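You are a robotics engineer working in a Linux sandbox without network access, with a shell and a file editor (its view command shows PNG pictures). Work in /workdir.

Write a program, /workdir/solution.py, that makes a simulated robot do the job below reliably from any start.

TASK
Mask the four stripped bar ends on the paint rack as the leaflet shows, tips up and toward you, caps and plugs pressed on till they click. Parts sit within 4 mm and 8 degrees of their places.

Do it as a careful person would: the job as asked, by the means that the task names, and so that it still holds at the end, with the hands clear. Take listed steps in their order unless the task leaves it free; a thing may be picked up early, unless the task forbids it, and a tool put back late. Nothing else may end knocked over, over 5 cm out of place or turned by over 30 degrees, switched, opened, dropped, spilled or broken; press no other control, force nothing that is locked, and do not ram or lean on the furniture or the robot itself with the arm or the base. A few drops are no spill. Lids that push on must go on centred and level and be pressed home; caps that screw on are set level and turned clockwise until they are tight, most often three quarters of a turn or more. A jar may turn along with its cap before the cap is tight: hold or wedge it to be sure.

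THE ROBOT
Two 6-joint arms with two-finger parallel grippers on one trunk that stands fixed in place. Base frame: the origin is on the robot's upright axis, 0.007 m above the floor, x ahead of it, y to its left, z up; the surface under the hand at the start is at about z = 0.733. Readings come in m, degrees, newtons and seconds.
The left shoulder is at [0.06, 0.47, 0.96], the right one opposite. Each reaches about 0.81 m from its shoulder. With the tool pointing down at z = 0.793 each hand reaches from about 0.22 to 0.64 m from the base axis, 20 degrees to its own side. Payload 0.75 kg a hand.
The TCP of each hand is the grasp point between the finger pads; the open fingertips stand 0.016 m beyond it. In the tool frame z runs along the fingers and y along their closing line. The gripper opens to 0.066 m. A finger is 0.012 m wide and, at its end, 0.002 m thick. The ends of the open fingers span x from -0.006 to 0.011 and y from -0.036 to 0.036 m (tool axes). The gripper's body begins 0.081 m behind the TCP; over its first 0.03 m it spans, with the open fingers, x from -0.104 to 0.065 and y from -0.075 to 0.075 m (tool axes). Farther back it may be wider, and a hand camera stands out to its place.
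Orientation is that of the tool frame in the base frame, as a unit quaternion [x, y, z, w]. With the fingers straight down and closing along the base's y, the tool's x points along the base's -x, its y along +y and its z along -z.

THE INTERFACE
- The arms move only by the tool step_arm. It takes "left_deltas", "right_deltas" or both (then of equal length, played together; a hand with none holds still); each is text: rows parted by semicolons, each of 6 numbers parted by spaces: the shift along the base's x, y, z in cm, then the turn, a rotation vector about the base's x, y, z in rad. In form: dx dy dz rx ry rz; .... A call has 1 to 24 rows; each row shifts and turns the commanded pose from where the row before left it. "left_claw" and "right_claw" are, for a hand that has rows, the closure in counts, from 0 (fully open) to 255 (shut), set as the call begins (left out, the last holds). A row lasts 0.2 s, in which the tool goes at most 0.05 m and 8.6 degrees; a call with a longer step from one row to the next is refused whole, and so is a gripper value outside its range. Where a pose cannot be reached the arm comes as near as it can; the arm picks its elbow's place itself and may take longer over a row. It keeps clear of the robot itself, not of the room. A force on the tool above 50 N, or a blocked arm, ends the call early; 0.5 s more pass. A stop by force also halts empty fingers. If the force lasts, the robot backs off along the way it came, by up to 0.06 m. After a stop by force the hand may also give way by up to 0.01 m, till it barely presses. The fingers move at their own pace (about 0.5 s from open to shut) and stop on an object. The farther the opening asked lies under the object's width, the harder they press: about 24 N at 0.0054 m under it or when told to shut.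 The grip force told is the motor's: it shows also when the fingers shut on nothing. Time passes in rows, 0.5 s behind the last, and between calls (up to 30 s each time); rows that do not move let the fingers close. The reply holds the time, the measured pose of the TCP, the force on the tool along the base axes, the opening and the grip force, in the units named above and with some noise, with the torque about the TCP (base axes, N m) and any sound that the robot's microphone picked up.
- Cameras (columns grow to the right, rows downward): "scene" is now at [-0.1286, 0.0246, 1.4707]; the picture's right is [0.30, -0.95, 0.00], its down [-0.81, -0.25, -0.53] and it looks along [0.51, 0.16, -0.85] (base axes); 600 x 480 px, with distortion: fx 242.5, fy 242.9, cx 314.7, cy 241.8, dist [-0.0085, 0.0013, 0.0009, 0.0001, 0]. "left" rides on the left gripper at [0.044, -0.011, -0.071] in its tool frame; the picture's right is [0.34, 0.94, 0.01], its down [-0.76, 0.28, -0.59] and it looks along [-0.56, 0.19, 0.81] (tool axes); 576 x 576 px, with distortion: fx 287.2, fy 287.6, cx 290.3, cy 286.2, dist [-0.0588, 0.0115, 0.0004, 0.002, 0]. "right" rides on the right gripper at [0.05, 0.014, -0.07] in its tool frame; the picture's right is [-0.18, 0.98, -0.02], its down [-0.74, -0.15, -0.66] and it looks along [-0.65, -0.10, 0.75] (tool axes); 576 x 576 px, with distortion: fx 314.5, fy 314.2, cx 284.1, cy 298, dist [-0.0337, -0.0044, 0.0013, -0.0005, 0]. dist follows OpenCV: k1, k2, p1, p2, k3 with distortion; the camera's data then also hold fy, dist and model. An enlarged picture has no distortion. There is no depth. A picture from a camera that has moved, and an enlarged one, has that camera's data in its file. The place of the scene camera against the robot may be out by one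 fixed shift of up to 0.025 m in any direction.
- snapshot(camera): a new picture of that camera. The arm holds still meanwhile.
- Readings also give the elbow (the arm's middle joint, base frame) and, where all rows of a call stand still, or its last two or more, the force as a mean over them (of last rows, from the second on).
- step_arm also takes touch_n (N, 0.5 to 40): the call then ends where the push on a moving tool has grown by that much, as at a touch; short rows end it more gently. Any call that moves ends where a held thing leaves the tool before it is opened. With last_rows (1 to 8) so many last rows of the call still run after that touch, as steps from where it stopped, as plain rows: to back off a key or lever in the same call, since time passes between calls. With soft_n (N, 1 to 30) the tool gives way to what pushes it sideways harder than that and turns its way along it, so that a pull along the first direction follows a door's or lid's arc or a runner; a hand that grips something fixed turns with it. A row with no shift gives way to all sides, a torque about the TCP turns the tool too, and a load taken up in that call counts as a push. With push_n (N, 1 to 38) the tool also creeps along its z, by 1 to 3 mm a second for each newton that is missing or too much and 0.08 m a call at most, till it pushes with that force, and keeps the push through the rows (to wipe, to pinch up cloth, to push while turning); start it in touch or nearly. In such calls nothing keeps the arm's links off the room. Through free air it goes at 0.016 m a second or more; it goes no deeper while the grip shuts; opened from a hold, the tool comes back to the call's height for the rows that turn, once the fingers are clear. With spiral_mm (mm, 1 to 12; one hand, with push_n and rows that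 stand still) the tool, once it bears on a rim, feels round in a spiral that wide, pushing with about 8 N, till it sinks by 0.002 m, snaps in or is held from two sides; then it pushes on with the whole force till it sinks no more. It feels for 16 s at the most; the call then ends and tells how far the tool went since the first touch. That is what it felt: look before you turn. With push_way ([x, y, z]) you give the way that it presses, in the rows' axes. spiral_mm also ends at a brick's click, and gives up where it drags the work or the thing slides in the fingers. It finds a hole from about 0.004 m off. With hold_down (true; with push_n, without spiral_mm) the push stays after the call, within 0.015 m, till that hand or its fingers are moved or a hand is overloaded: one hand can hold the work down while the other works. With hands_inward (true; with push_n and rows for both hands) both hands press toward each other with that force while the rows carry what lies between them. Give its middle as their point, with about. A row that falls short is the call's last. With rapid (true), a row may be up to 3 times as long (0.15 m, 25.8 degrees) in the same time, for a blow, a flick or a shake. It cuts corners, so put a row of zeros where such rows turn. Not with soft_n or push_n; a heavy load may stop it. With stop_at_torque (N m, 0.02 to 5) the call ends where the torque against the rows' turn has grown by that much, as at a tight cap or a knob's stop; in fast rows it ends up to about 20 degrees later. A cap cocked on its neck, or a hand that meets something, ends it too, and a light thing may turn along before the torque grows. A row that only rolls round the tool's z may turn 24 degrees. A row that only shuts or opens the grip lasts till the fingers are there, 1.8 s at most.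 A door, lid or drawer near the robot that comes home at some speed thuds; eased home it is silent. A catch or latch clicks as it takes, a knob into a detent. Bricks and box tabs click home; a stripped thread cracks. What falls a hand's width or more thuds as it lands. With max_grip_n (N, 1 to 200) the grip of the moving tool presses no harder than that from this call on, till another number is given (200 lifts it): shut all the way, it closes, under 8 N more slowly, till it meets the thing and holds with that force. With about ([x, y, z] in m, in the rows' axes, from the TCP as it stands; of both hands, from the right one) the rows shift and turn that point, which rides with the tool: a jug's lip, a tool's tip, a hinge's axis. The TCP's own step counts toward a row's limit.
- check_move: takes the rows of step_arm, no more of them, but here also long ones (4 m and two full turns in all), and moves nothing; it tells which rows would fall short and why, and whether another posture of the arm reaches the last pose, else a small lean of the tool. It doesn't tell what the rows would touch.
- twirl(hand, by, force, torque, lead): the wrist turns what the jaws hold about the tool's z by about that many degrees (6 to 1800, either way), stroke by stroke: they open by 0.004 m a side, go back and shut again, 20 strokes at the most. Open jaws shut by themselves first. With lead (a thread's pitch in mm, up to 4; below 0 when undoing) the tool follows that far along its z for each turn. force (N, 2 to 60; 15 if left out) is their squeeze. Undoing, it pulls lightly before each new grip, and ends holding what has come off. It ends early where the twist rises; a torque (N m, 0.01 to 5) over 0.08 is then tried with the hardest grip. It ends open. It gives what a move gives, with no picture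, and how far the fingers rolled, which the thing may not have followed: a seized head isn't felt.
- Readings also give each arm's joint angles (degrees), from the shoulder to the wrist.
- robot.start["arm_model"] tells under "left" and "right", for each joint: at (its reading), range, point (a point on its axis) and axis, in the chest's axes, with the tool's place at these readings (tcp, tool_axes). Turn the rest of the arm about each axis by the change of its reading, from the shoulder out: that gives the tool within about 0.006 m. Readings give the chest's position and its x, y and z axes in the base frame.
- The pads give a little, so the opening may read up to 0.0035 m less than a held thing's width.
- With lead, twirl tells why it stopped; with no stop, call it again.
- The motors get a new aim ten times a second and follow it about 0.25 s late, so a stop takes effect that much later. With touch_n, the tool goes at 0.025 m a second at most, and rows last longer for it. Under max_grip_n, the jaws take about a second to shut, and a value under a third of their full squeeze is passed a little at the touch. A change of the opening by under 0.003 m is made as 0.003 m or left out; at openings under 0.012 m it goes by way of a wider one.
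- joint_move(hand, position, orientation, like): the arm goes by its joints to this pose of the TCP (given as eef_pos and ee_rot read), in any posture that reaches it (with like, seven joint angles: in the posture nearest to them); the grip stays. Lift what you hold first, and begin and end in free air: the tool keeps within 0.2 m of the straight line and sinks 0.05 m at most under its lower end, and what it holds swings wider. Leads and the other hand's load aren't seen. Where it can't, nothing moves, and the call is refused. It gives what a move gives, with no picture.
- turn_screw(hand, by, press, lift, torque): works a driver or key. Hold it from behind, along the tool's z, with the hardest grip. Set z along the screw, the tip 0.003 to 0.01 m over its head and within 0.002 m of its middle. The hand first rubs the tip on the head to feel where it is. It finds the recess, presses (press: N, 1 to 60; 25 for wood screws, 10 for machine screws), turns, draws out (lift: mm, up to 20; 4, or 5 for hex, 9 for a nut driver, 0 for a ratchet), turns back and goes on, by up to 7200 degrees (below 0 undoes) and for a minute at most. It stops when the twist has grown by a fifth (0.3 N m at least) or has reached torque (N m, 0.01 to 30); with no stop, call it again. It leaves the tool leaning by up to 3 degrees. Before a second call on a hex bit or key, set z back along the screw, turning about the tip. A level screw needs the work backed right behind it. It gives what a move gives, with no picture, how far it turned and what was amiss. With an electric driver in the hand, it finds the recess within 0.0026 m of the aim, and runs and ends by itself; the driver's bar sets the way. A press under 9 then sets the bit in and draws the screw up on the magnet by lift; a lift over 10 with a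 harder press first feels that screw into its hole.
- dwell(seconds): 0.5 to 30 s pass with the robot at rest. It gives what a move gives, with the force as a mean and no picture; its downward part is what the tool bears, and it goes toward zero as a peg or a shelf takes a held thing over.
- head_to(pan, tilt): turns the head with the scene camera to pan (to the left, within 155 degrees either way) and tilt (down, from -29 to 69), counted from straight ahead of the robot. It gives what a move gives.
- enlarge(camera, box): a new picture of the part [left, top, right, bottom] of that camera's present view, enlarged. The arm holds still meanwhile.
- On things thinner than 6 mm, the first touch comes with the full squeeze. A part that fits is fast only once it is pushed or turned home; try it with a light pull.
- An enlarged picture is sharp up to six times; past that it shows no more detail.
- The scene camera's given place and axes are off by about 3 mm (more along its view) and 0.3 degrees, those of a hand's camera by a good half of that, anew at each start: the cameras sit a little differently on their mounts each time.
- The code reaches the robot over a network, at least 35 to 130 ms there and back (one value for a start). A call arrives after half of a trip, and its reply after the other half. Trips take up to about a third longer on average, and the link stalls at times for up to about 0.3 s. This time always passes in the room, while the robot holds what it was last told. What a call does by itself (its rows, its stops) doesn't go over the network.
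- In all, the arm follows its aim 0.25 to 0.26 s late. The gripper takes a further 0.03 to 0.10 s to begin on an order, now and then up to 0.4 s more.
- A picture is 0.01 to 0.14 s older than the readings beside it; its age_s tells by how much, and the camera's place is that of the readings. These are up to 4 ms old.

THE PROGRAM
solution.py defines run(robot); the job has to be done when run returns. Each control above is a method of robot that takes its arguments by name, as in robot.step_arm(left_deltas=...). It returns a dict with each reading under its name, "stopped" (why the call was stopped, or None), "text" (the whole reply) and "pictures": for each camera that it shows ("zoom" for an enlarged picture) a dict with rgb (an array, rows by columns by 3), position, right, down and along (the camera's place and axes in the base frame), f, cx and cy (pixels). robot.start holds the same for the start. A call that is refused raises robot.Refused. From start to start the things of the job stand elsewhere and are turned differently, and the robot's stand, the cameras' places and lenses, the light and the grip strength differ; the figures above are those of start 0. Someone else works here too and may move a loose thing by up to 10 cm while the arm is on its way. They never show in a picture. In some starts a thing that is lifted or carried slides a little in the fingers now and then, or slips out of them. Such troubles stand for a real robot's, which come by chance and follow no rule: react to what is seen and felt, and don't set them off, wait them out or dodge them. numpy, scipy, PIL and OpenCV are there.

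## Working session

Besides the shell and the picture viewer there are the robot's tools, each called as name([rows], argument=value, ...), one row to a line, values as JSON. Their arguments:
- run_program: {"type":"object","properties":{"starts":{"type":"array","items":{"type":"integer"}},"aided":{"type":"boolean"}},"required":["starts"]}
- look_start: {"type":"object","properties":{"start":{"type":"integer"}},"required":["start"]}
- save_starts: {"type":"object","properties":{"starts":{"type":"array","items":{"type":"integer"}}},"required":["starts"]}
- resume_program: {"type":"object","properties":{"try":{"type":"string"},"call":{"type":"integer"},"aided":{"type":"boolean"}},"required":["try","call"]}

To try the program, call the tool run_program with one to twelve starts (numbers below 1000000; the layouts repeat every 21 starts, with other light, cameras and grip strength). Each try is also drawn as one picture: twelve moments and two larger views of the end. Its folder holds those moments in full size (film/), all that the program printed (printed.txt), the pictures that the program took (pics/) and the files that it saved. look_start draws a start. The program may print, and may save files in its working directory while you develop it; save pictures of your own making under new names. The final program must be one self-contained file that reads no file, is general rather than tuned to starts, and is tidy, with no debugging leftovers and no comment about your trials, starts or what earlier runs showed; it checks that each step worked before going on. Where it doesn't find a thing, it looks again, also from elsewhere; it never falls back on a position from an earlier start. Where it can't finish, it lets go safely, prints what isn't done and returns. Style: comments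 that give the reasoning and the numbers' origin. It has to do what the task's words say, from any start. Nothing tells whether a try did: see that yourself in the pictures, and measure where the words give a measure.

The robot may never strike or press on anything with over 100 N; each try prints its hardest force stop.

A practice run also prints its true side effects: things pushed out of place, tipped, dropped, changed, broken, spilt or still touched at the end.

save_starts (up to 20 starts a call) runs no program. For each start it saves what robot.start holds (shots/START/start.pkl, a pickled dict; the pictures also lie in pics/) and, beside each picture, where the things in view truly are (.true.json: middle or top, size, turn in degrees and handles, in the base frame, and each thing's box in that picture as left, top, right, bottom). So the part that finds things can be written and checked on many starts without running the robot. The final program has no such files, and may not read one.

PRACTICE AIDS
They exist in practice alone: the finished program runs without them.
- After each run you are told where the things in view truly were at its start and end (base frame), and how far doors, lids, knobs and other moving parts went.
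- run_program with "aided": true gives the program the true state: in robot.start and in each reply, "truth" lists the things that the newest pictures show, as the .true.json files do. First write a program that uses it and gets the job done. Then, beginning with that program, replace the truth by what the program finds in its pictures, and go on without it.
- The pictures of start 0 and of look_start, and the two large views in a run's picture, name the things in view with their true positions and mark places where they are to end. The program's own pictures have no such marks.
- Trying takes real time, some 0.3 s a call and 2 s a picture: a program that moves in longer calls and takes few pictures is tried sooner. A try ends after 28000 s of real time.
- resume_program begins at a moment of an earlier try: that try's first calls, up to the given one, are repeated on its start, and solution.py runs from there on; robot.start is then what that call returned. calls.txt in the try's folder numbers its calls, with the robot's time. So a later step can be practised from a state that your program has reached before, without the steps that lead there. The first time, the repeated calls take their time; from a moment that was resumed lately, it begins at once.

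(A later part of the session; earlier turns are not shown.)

```bash
cd /workdir && export OMP_NUM_THREADS=1 && python tools/bars.py 028 033 04[12] | cut -c1-210
```

```text
028_start230 351 r 1.2 16 [-44.1, -1.5, 37.1] 61.0 56.0 [0.4, 0.8, 0.4] 0.1 0.2 36.8/1.0 34.8/1.2 34.8/1.8 29.3/1.3* 25.6/1.7* | collar3:82 bar3:71 spindle3:90 rack2:94 spindle0:86 bar0:79 collar0:93 spindle1:8
028_start230 387 r 1.3 8 [-49.4, 2.2, 29.9] 52.0 78.0 [0.0, 0.6, -0.2] 0.7 0.6 34.1/0.7 33.9/1.1 28.9/0.9* 27.0/1.6* | spindle0:96 bar1:67 collar2:88 
028_start231 313 l 1.2 0 [-48.4, 0.5, 23.5] 77.0 64.0 [0.5, -0.1, 1.0] -0.5 -0.7 33.5/0.5 31.5/0.9 31.4/1.0 26.6/1.6* 23.5/1.7* | collar3:85 bar2:68 rack2:97 spindle0:83 bar1:66 
028_start232 295 l 1.1 8 [-42.1, 0.2, 27.4] 60.0 69.0 [-0.1, 0.2, 0.0] 0.3 0.5 31.0/0.4 29.5/0.5 29.5/0.9 24.7/2.0* 19.7/2.4* | collar3:93 collar0:87 bar3:59 rack2:94 spindle0:81 spindle2:83 
028_start232 401 r 2.1 -32 [36.9, 1.3, 46.7] 48.0 51.0 [0.6, -0.3, 1.1] -0.1 -0.1 31.8/0.8 31.2/0.0 24.8/2.0* 22.1/1.9* | bar1:80 cap0:80 plug3:95 spindle3:78 spindle2:74 collar0:81 bar0:69 bar3:66 holder3:100 
028_start233 280 r 4.1 -40 [30.3, 3.6, 51.5] 45.0 38.0 [-0.1, 0.7, 0.2] 0.1 0.2 28.4/0.8 28.5/0.7 22.0/2.3* | collar0:84 collar2:87 collar1:89 spindle2:86 spindle0:82 collar3:87 bar2:89 spindle3:80 ba
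028_start233 344 r 2.8 -32 [36.2, 2.0, 44.5] 51.0 45.0 [-0.2, -0.1, -1.5] 1.0 0.3 24.3/0.2 24.4/1.0 20.8/0.8* | spindle2:90 collar1:76 spindle1:83 spindle3:83 bar1:67 bar2:73 bar3:49 collar0:79 collar2:
028_start233 379 l 4.0 -32 [26.4, 3.6, 40.8] 48.0 70.0 [0.3, -0.2, 1.3] -1.7 0.2 28.6/0.0 25.7/1.2 25.6/1.2 21.3/1.3* | spindle3:72 bar2:71 spindle1:97 collar3:86 collar1:70 collar2:79 spindle2:55 
028_start234 323 r 1.1 8 [-42.1, -1.5, 27.9] 58.0 65.0 [-0.2, -0.2, 0.3] 0.9 0.4 31.0/0.6 29.2/0.9 29.3/1.2 24.5/1.6* 23.3/1.6* | bar2:74 collar1:87 bar3:84 rack2:95 spindle1:93 collar0:83 spindle3:68 
028_start234 392 r 1.7 16 [-37.6, -1.5, 35.5] 47.0 65.0 [-0.6, -0.2, 0.7] -0.0 -0.0 33.2/1.3 28.1/0.4* 21.0/1.0* | bar3:79 bar2:77 bar0:79 rack2:93 spindle1:82 collar2:79 spindle0:79 spindle2:74 collar0:91
028_start236 337 l 1.2 16 [-38.5, 1.6, 34.9] 60.0 56.0 [-0.6, 0.3, -0.1] 0.0 0.1 31.3/0.7 29.7/0.6 28.6/0.4 28.7/0.4 23.3/1.5* | collar2:86 collar3:78 bar1:76 spindle3:74 rack2:88 spindle2:86 bar3:63 spindle0:7
028_start236 363 l 1.7 8 [-41.6, -1.2, 27.3] 43.0 82.0 [-0.2, -0.1, -1.3] 3.9 2.3 31.3/0.8 29.5/1.8 29.2/1.9 27.6/1.2* 25.4/1.3* 25.4/1.5* 20.3/1.4* | bar0:87 
028_start237 352 r 1.0 8 [-48.1, 0.1, 28.6] 63.0 68.0 [-0.1, 0.2, -1.2] -0.0 -0.1 35.0/1.1 30.3/1.7* 27.2/1.5* 26.8/1.7* | spindle0:87 collar3:76 collar2:82 spindle2:84 bar0:55 rack2:96 
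028_start237 378 r 1.4 8 [-46.5, -1.7, 29.9] 53.0 68.0 [0.0, 0.6, -0.3] 0.0 -0.0 35.8/1.0 33.7/0.6 30.1/0.3 27.1/0.0 27.1/0.0 22.8/1.2* | collar0:75 collar3:80 spindle3:86 bar3:71 spindle2:82 bar2:66 rack2:93 
028_start237 408 l 2.8 -32 [52.5, -1.8, 55.6] 51.0 50.0 [-0.2, 0.3, 0.6] 0.0 0.0 33.3/0.4 30.4/0.7 30.8/1.2 24.1/2.5* | plug1:85 collar3:80 plug2:84 spindle0:86 cap1:83 plug3:83 spindle2:84 collar0:82 bar1:63 h
028_start237 459 r 1.8 16 [-44.1, -3.6, 37.0] 55.0 54.0 [-0.6, -0.8, -1.0] -0.0 -0.1 35.8/0.6 26.8/1.7* | bar0:87 spindle3:86 bar2:76 spindle1:80 collar1:89 collar0:81 spindle0:76 
028_start238 337 l 2.2 -32 [39.0, -1.7, 47.5] 51.0 49.0 [0.0, 0.3, -1.5] -1.0 -0.7 34.6/0.3 28.7/2.6* 25.7/1.1* 20.8/2.8* | collar3:87 collar0:81 collar2:78 spindle2:80 spindle0:88 bar3:79 collar1:84 bar0:82 sp
028_start238 372 r 1.9 -32 [40.4, 0.0, 46.2] 50.0 58.0 [0.1, -0.8, -0.4] -1.2 -0.4 31.8/0.3 32.5/1.9 26.7/1.0* 20.0/2.1* | spindle0:69 plug1:78 plug3:76 collar0:86 collar3:77 bar2:67 plug0:79 bar1:71 spindle1:7
028_start238 433 l 1.7 16 [-41.9, 1.7, 35.9] 48.0 62.0 [-0.2, -0.6, 1.8] -0.1 0.0 36.6/3.1 29.8/1.9* 26.4/1.1* 21.3/2.4* | plug1:92 bar1:80 spindle2:88 bar0:74 holder3:99 collar2:69 spindle3:91 
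028_start239 346 r 2.4 -32 [40.2, 3.6, 48.5] 54.0 43.0 [-0.2, -0.0, 0.8] -0.4 -0.6 36.5/0.9 31.4/1.9* 25.2/0.9* | collar0:78 plug3:75 plug2:72 collar3:76 collar2:82 spindle3:85 collar1:76 spindle1:77 cap0
028_start239 422 r 1.7 16 [-42.5, -3.7, 37.5] 56.0 52.0 [0.7, 0.3, -0.2] -0.0 -0.0 35.5/1.4 32.4/0.2* 28.7/1.0* 26.8/0.8* 26.8/0.8* 23.5/2.1* | collar2:81 spindle3:90 bar0:68 bar1:78 spindle2:87 bar2:92 plug2:8
033_start240 369 r 2.2 -32 [39.4, 1.9, 48.0] 53.0 55.0 [-0.6, 0.2, -0.2] 0.1 -0.3 31.8/0.2 27.5/1.2 26.2/0.2 26.8/0.6 22.3/1.8* | spindle1:64 collar1:84 collar0:73 collar3:82 bar3:69 rack2:97 cap2:81 spindle0:7
033_start240 454 l 1.5 -24 [43.2, -2.1, 41.4] 60.0 49.0 [-1.0, 0.1, -1.0] 0.7 0.6 35.1/1.9 31.4/0.5* 28.3/0.7* 25.3/0.8* 20.3/2.2* | cap2:78 collar0:83 bar0:63 bar3:80 bar2:70 spindle2:74 spindle1:81 spindle3:7
033_start241 570 r 1.9 -32 [38.9, 0.4, 46.8] 56.0 52.0 [-0.6, 0.0, -1.4] -0.2 -0.2 32.2/0.4 27.5/1.7* 22.9/1.8* | spindle3:77 collar1:87 collar0:80 spindle1:72 spindle2:77 bar0:66 rack2:92 bar1:65 collar2
033_start241 603 r 1.2 16 [-41.8, -1.5, 35.7] 56.0 59.0 [0.8, 0.6, 1.2] 3.0 2.2 34.4/2.9 31.2/0.9 30.8/2.8 26.2/0.8* 22.0/0.9* | spindle0:92 bar2:91 spindle3:91 bar0:72 collar3:81 
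033_start242 425 r 2.1 -32 [36.5, -1.5, 45.5] 46.0 61.0 [0.4, 0.8, 0.7] 0.3 0.2 33.7/0.8 24.2/3.2* 19.6/2.9* | bar3:63 spindle1:87 collar3:81 collar2:85 collar1:82 spindle0:83 spindle3:82 rack2:94 
033_start242 454 r 1.1 16 [-38.2, -0.1, 34.2] 57.0 61.0 [0.6, 0.3, -0.9] 3.8 2.9 28.9/0.4 28.3/0.5 21.7/1.2* | spindle0:94 collar1:85 bar0:63 spindle2:98 
033_start245 363 l 2.6 -16 [50.0, -3.0, 38.4] 46.0 58.0 [-0.8, 0.2, -0.6] 0.0 -0.0 33.4/2.0 32.9/1.3 25.5/1.7* 23.0/2.0* | collar3:66 plug2:85 spindle0:81 plug0:76 spindle1:77 collar0:69 bar0:74 holder3:99 cap0
033_start245 419 l 1.8 -16 [49.2, -1.6, 36.2] 57.0 60.0 [-0.9, -1.4, 0.2] -0.1 -0.2 34.2/1.4 32.1/0.7 30.8/0.4 27.3/0.6 27.8/1.1 22.1/2.0* | collar2:72 plug0:82 plug1:81 collar1:77 cap1:68 bar1:64 spindle3:73 s
033_start245 483 r 3.3 -40 [34.1, 1.5, 52.0] 49.0 40.0 [-0.6, -0.5, -0.7] -0.1 -0.2 32.1/0.5 28.6/0.8 29.5/1.7 24.7/1.9* | plug2:74 plug0:78 holder3:99 collar1:81 cap1:75 spindle1:79 bar1:71 bar3:62 bar2:77 plu
033_start246 392 r 2.1 16 [-38.3, -1.5, 34.8] 42.0 64.0 [-0.3, -0.3, -2.5] -0.0 0.0 31.2/1.5 24.1/3.0* 23.7/0.3* 23.8/1.9* 17.7/3.0* | collar3:78 spindle3:87 bar2:76 rack2:91 bar0:70 spindle2:79 collar1:87 spin
033_start246 420 l 1.2 16 [-38.8, 1.4, 35.4] 59.0 58.0 [-0.2, -0.7, 0.0] -0.1 -0.1 31.8/1.1 29.3/0.6 26.5/0.5 25.4/0.8 25.2/0.8 20.8/1.9* | spindle1:90 bar2:81 bar3:83 spindle2:95 collar0:79 
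033_start247 367 r 2.5 -32 [38.1, 1.3, 46.2] 42.0 55.0 [-0.5, -0.3, 0.8] 0.4 0.2 31.5/0.6 32.0/1.5 24.9/1.9* 17.8/2.6* | collar3:82 collar1:84 collar2:87 plug3:54 plug0:78 collar0:81 spindle2:80 spindle3:85 spi
033_start247 396 l 1.0 0 [-43.4, -0.0, 21.8] 68.0 72.0 [0.6, 0.2, -0.1] 0.0 0.0 30.9/0.7 30.6/1.2 21.8/1.8* | collar1:82 bar2:73 collar2:85 spindle2:89 spindle3:74 
041_start429 338 r 2.2 -32 [38.8, 1.5, 47.1] 50.0 58.0 [0.6, -0.2, 1.1] 0.4 0.6 31.7/1.1 32.1/1.4 26.2/1.3* 22.9/0.4* | plug1:73 collar1:81 collar0:76 collar2:81 spindle3:66 spindle0:74 rack2:95 collar3:80 spin
041_start429 376 l 1.2 16 [-40.5, -0.2, 34.1] 54.0 64.0 [-0.7, 0.1, 0.2] 7.2 6.6 32.6/1.6 31.9/1.5 28.6/1.3* 23.8/1.0* | plug1:84 collar1:85 plug3:86 plug2:87 plug0:89 spindle0:62 
041_start429 491 l 1.5 -24 [42.4, -2.5, 44.8] 65.0 44.0 [0.2, 0.6, -0.6] -1.3 -1.8 33.8/1.4 28.2/1.7* 22.7/1.4* | plug0:79 spindle3:80 spindle2:74 plug1:92 bar3:66 bar2:72 bar1:74 spindle1:66 collar1:79 r
041_start430 351 r 1.9 -32 [39.4, 0.3, 45.1] 53.0 54.0 [-0.2, -0.3, -0.9] 1.4 1.5 31.5/0.5 31.8/1.1 28.1/0.6* 21.9/1.7* | collar3:84 collar0:77 spindle1:69 spindle3:80 bar0:69 rack2:94 collar2:83 collar1:91 spi
041_start432 306 r 1.4 0 [-50.3, -1.7, 23.5] 55.0 71.0 [0.1, 0.2, -0.3] 0.0 0.1 34.7/2.1 32.1/1.1 30.4/1.3 28.1/0.6 28.1/0.6 24.0/1.6* | plug2:87 collar2:86 spindle2:90 bar1:71 collar3:87 rack2:93 plug3:97 spin
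041_start432 335 l 2.9 -40 [37.5, -0.2, 54.0] 51.0 48.0 [-0.4, 0.5, -1.8] 0.0 0.0 34.9/0.7 34.6/0.7 31.3/1.6* 27.3/2.0* | spindle1:83 spindle3:87 collar3:80 bar2:66 bar3:68 collar0:76 bar1:82 rack2:92 collar1:7
041_start432 386 r 1.5 -24 [47.4, 1.7, 43.9] 57.0 57.0 [-0.0, -0.4, 0.8] -0.2 -0.3 38.9/3.0 32.9/1.7* 27.7/1.4* 25.5/1.7* | collar1:84 spindle3:76 bar3:73 spindle2:81 rack2:93 bar0:58 bar1:90 spindle0:93 collar
041_start434 422 l 2.6 -16 [47.5, -2.9, 39.2] 46.0 58.0 [-0.2, -0.6, -1.2] 0.0 -0.1 34.5/2.5 31.8/0.7* 32.5/1.5* 29.0/1.7* 23.5/1.5* | plug1:89 collar0:77 spindle0:83 plug0:84 spindle1:83 bar2:67 collar1:80 hol
041_start434 481 l 2.4 16 [-39.2, -3.2, 36.9] 46.0 83.0 [0.5, -0.3, 0.5] 0.2 0.0 34.4/1.8 34.3/2.0 29.8/0.4* 25.4/0.8* 24.7/0.8* | bar0:94 cap1:81 spindle2:85 
041_start434 521 r 3.3 -40 [35.1, 1.9, 52.2] 50.0 39.0 [0.1, 0.0, 1.8] 0.1 -0.2 32.7/2.2 32.0/1.4 26.6/1.6* 23.2/1.6* | plug0:83 plug1:82 holder3:99 spindle1:81 bar1:67 collar1:86 bar3:75 bar0:74 spindle2:81 sp
041_start435 318 r 2.1 16 [-37.2, -1.7, 35.5] 44.0 63.0 [-1.3, -0.1, -2.9] 2.9 2.3 22.8/1.9 | collar2:79 bar2:88 spindle3:87 rack2:93 spindle2:87 spindle0:70 
041_start436 361 r 2.4 -40 [32.2, 1.8, 52.3] 54.0 45.0 [0.4, 0.9, 1.0] 0.3 0.2 35.8/0.7 32.2/2.1* 28.8/0.6* 23.9/0.5* | bar2:55 plug2:78 plug3:67 collar3:87 collar2:85 collar0:84 spindle3:85 spindle1:83 spindle
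041_start437 310 r 7.5 32 [-40.5, -3.3, 55.6] 45.0 42.0 [0.9, 2.4, 1.8] 0.2 0.2 38.5/0.9 32.0/3.1* 27.6/2.5* 22.0/2.6* | collar1:86 bar2:76 collar3:82 spindle2:84 rack2:96 spindle3:82 spindle0:77 
041_start437 340 l 1.2 16 [-39.8, 1.8, 35.2] 58.0 60.0 [-0.3, 0.4, 0.5] -0.0 0.1 31.3/0.8 31.7/0.7 27.5/1.5* 25.6/1.5* 20.7/1.8* | plug3:91 plug1:82 collar2:81 bar3:78 spindle0:74 rack2:90 collar1:92 holder3:94
041_start437 372 l 1.3 -8 [51.4, 0.2, 28.7] 62.0 69.0 [-0.5, 0.6, -0.1] -0.1 -0.2 31.0/0.9 29.2/1.0 29.4/2.0 24.8/0.6* 23.5/1.0* | bar3:65 plug3:83 plug0:82 holder3:99 spindle2:73 collar0:80 bar1:61 plug1:93 co
041_start438 323 r 2.5 -40 [36.2, -0.1, 53.5] 49.0 53.0 [-0.2, -0.4, 0.4] -0.1 -0.1 34.7/1.0 33.7/1.8 30.9/1.6 31.3/1.4 25.1/0.9* | collar1:84 collar0:80 collar2:84 plug0:80 bar3:66 spindle0:84 spindle2:85 spin
041_start438 384 l 1.6 8 [-45.5, 3.7, 31.0] 61.0 57.0 [0.6, 0.0, 0.4] 4.9 3.8 36.8/1.7 32.1/1.8* 29.0/2.4* 24.8/1.7* | spindle3:89 bar3:75 collar0:86 bar1:75 rack2:98 spindle1:80 bar2:66 
041_start439 330 l 1.0 0 [-46.6, 0.1, 21.7] 81.0 65.0 [0.4, -0.3, -0.6] 0.4 0.3 33.2/1.3 32.4/1.3 32.3/1.4* 24.4/1.5* | bar0:62 spindle2:82 
041_start439 358 l 1.0 0 [-47.8, 0.2, 22.2] 66.0 72.0 [-0.6, -0.8, -0.2] -0.2 0.0 31.3/0.8 31.6/1.2 26.5/1.3* 25.0/1.8* | bar1:65 spindle0:65 
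041_start439 387 r 3.1 -32 [49.3, 2.2, 54.9] 53.0 48.0 [-0.1, 0.8, -0.1] -0.1 0.0 34.7/0.9 31.1/0.7 25.7/0.6 27.1/1.3 24.3/1.7* | spindle1:78 collar1:84 collar0:84 spindle2:80 bar1:61 rack2:94 bar0:69 collar3:8
041_start440 332 r 1.8 -32 [42.1, 1.6, 50.1] 61.0 46.0 [-0.4, -0.1, -1.1] -0.2 -0.2 33.9/0.8 33.1/0.5 28.4/1.7* 26.0/2.6* | bar2:66 plug3:77 collar2:77 plug1:76 collar1:85 spindle2:76 spindle3:81 rack2:97 colla
041_start440 422 l 2.0 -32 [44.9, -2.0, 49.8] 51.0 51.0 [0.8, -0.8, -0.0] -0.1 -0.0 38.6/1.5 32.3/2.0* 27.1/0.8* | spindle2:86 spindle0:81 bar1:74 bar3:65 bar0:66 rack2:96 collar1:80 spindle1:85 collar2:75
042_start441 416 r 4.1 -40 [31.2, 3.7, 55.8] 42.0 42.0 [0.0, 1.1, 2.9] 2.7 2.6 33.1/2.1 26.5/1.1 24.6/1.3 | plug3:77 collar1:82 bar2:75 cap0:74 holder3:99 spindle1:80 bar3:75 bar0:63 plug2:68 spindl
042_start442 371 l 1.4 -24 [43.1, 0.2, 41.3] 62.0 58.0 [-0.4, 0.3, 0.6] -0.1 -0.0 31.0/1.0 30.7/2.2 25.2/0.9* 21.9/1.7* | collar0:78 plug2:89 plug3:91 plug0:88 spindle0:76 bar1:67 spindle1:76 rack2:96 holder3:9
042_start444 344 r 1.1 8 [-42.3, -1.1, 28.7] 59.0 64.0 [-0.2, 0.4, -1.0] 0.0 0.1 32.1/0.7 27.3/1.3* 23.6/1.3* 21.2/1.6* | collar1:91 bar3:80 spindle3:85 bar2:75 rack2:94 collar2:88 spindle1:68 
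042_start445 372 r 1.1 0 [-45.3, -1.5, 22.6] 62.0 67.0 [0.1, 0.0, 0.5] 0.0 -0.0 30.3/1.0 26.8/0.4 26.1/1.6 21.5/1.1* | bar3:70 bar0:74 spindle3:88 rack2:89 collar3:92 
042_start445 427 r 2.9 -32 [37.8, 0.3, 48.0] 67.0 54.0 [-0.1, 0.2, -0.7] -0.1 -0.0 32.9/0.8 29.4/1.1 26.0/0.8 24.9/1.2 24.9/1.3 23.3/2.0* | spindle1:75 bar2:70 spindle3:78 bar0:69 bar3:69 cap1:83 spindle0:89 ra
042_start450 364 r 1.2 16 [-41.7, -1.9, 36.5] 61.0 58.0 [-0.0, -0.7, -0.1] 0.0 -0.0 34.2/2.2 29.1/0.4* 27.2/0.2* 22.6/1.0* | collar1:83 bar3:78 spindle0:89 spindle3:85 collar3:83 
042_start452 333 l 4.5 -40 [41.0, -1.9, 58.7] 41.0 59.0 [0.8, 0.6, -0.9] 0.2 0.2 31.4/1.9 29.8/1.2 28.7/1.2 28.9/1.4 22.0/0.8* | spindle1:88 spindle2:84 collar3:86 collar2:86 spindle0:89 collar1:79 rack2:97 bar
042_start452 372 r 1.6 -32 [37.6, 0.1, 43.3] 56.0 49.0 [0.3, -0.8, 1.2] 0.0 -0.0 33.7/1.0 30.7/0.3 29.2/0.7 28.2/1.5 25.3/1.1 24.7/0.8 20.3/1.8* | collar1:79 collar3:79 spindle0:80 plug3:70 spindle1:68 plug2:72
042_start452 424 r 1.4 16 [-35.9, -1.2, 37.2] 50.0 61.0 [0.3, 0.8, -0.1] -3.4 -1.6 33.2/2.2 30.8/0.5* 30.5/0.1* 23.8/2.7* 20.1/2.6* | bar2:72 bar1:81 rack2:91 collar1:90 spindle3:89 collar0:71 spindle0:74 spind
042_start452 455 r 1.4 16 [-39.6, 1.5, 34.0] 51.0 69.0 [0.7, 0.3, -0.3] 0.1 -0.0 29.6/1.4 30.0/2.0 28.1/0.5* 28.2/0.7* 25.1/1.0* 24.6/0.5* 21.5/1.8* | bar0:82 
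042_start453 375 r 1.0 0 [-50.8, 0.2, 22.2] 65.0 72.0 [-0.3, -0.5, -0.7] -0.2 -0.1 32.6/0.8 28.1/0.4 28.1/0.8 24.6/1.5* | plug1:92 plug2:89 holder3:100 bar3:55 plug0:93 
042_start453 436 l 3.5 -32 [54.6, -0.2, 56.6] 45.0 57.0 [-0.0, 0.6, -0.3] 0.2 1.1 36.1/1.2 34.1/1.3 30.6/0.3 29.1/0.6 28.6/0.2 24.9/1.9* | collar2:80 spindle3:81 bar2:68 spindle2:85 bar3:73 rack2:94 collar1:81 
042_start453 488 r 1.5 -24 [47.6, 1.2, 44.5] 58.0 56.0 [-1.1, 0.4, -0.9] -0.1 -0.1 36.1/2.2 33.9/0.6* 29.5/0.9* 26.8/1.0* | collar2:83 bar3:71 bar0:65 spindle1:81 spindle2:60 rack2:97 collar0:95 spindle3:78 
042_start455 365 l 1.9 -32 [38.0, -1.6, 48.5] 51.0 54.0 [0.9, -0.1, 0.2] 0.0 0.0 31.7/1.7 31.2/0.4 28.6/0.6* 25.1/1.4* 24.5/1.4* | collar2:81 plug2:76 plug1:73 collar0:82 bar0:80 collar3:79 spindle1:78 spindle0
042_start455 419 l 1.5 -16 [47.2, -1.6, 38.1] 60.0 57.0 [-0.3, 0.6, 1.2] -0.1 -0.2 33.4/0.2 31.2/0.4 30.5/0.8 24.8/0.5* | collar0:82 plug3:75 plug2:77 bar2:70 plug1:76 spindle3:69 spindle0:78 spindle2:71 bar3:7
042_start456 334 r 1.3 16 [-38.9, 0.1, 33.7] 53.0 64.0 [-0.1, -0.0, -0.9] 0.1 0.1 30.1/1.1 30.1/1.2 24.8/1.7* 25.0/0.6* 19.1/2.0* | bar0:75 spindle3:87 
042_start457 396 l 1.1 8 [-43.2, -0.2, 28.5] 63.0 68.0 [-0.1, -0.4, 0.3] 0.2 0.2 34.8/1.2 29.4/2.1* 25.5/1.4* 22.1/2.4* | spindle0:75 collar3:83 bar3:71 rack2:93 collar1:84 spindle1:78 
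042_start457 422 l 1.4 -16 [46.8, -1.7, 35.8] 65.0 56.0 [-0.1, 0.2, 0.5] 0.1 0.0 31.4/0.4 30.9/2.1 24.9/1.2* 25.1/0.6* 20.8/2.0* | bar2:79 plug3:79 spindle2:71 bar0:62 plug2:81 spindle1:75 collar3:70 rack2:91 c
042_start458 335 r 6.4 -32 [50.8, 1.4, 53.9] 34.0 56.0 [0.1, 0.1, -0.0] 6.1 7.0 28.1/1.4 22.4/1.8 | collar1:86 plug2:82 collar2:85 collar0:80 bar2:63 plug1:81 spindle2:85 spindle1:73 collar3
042_start458 395 r 3.6 -40 [30.9, 2.7, 53.6] 48.0 38.0 [0.2, -0.2, 1.0] -0.0 -0.2 34.6/1.9 33.8/2.2 29.3/0.7* 25.4/0.5* 24.7/0.5* | collar2:82 collar1:87 plug2:76 bar2:66 spindle2:81 plug1:79 collar3:85 spindle
042_start458 431 l 1.2 16 [-41.0, 1.5, 36.1] 56.0 61.0 [0.4, -0.3, -1.7] 0.0 0.4 33.2/3.1 28.8/0.2* 26.0/0.4* 26.0/0.6* 22.8/1.4* | plug1:83 plug0:86 holder3:96 bar3:73 plug2:91 rack2:89 spindle1:59 bar0:87 spi
042_start458 502 r 3.3 -40 [34.3, -0.2, 52.0] 54.0 44.0 [0.3, 0.6, 0.8] 25.1 23.2 35.7/1.6 32.0/1.2* 22.1/1.8* | collar2:71 bar1:82 bar3:75 spindle0:79 spindle2:76 bar0:76 collar1:76 rack2:88 collar3:65 
042_start460 323 l 1.0 0 [-46.6, -0.2, 21.4] 65.0 73.0 [0.2, -0.3, -0.5] 0.7 0.5 32.4/0.6 32.1/1.0 27.2/1.2* 21.4/2.1* | spindle3:79 bar1:62 collar3:86 collar1:92 rack2:94 spindle0:84 
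161
0 40 5 1.0
40 50 35 1.0
50 60 61 4.0
60 70 49 1.0
70 180 11 0.0
ring at -x [(-16, 1, 0), (-8, 3, 0), (0, 17, 0), (8, 22, 2), (16, 39, 3), (20, 1, 0), (32, 1, 0)]
ring at +x [(-40, 21, 1), (-32, 33, 1), (-24, 12, 0), (-20, 1, 0), (-16, 8, 0), (-8, 2, 0)]
```

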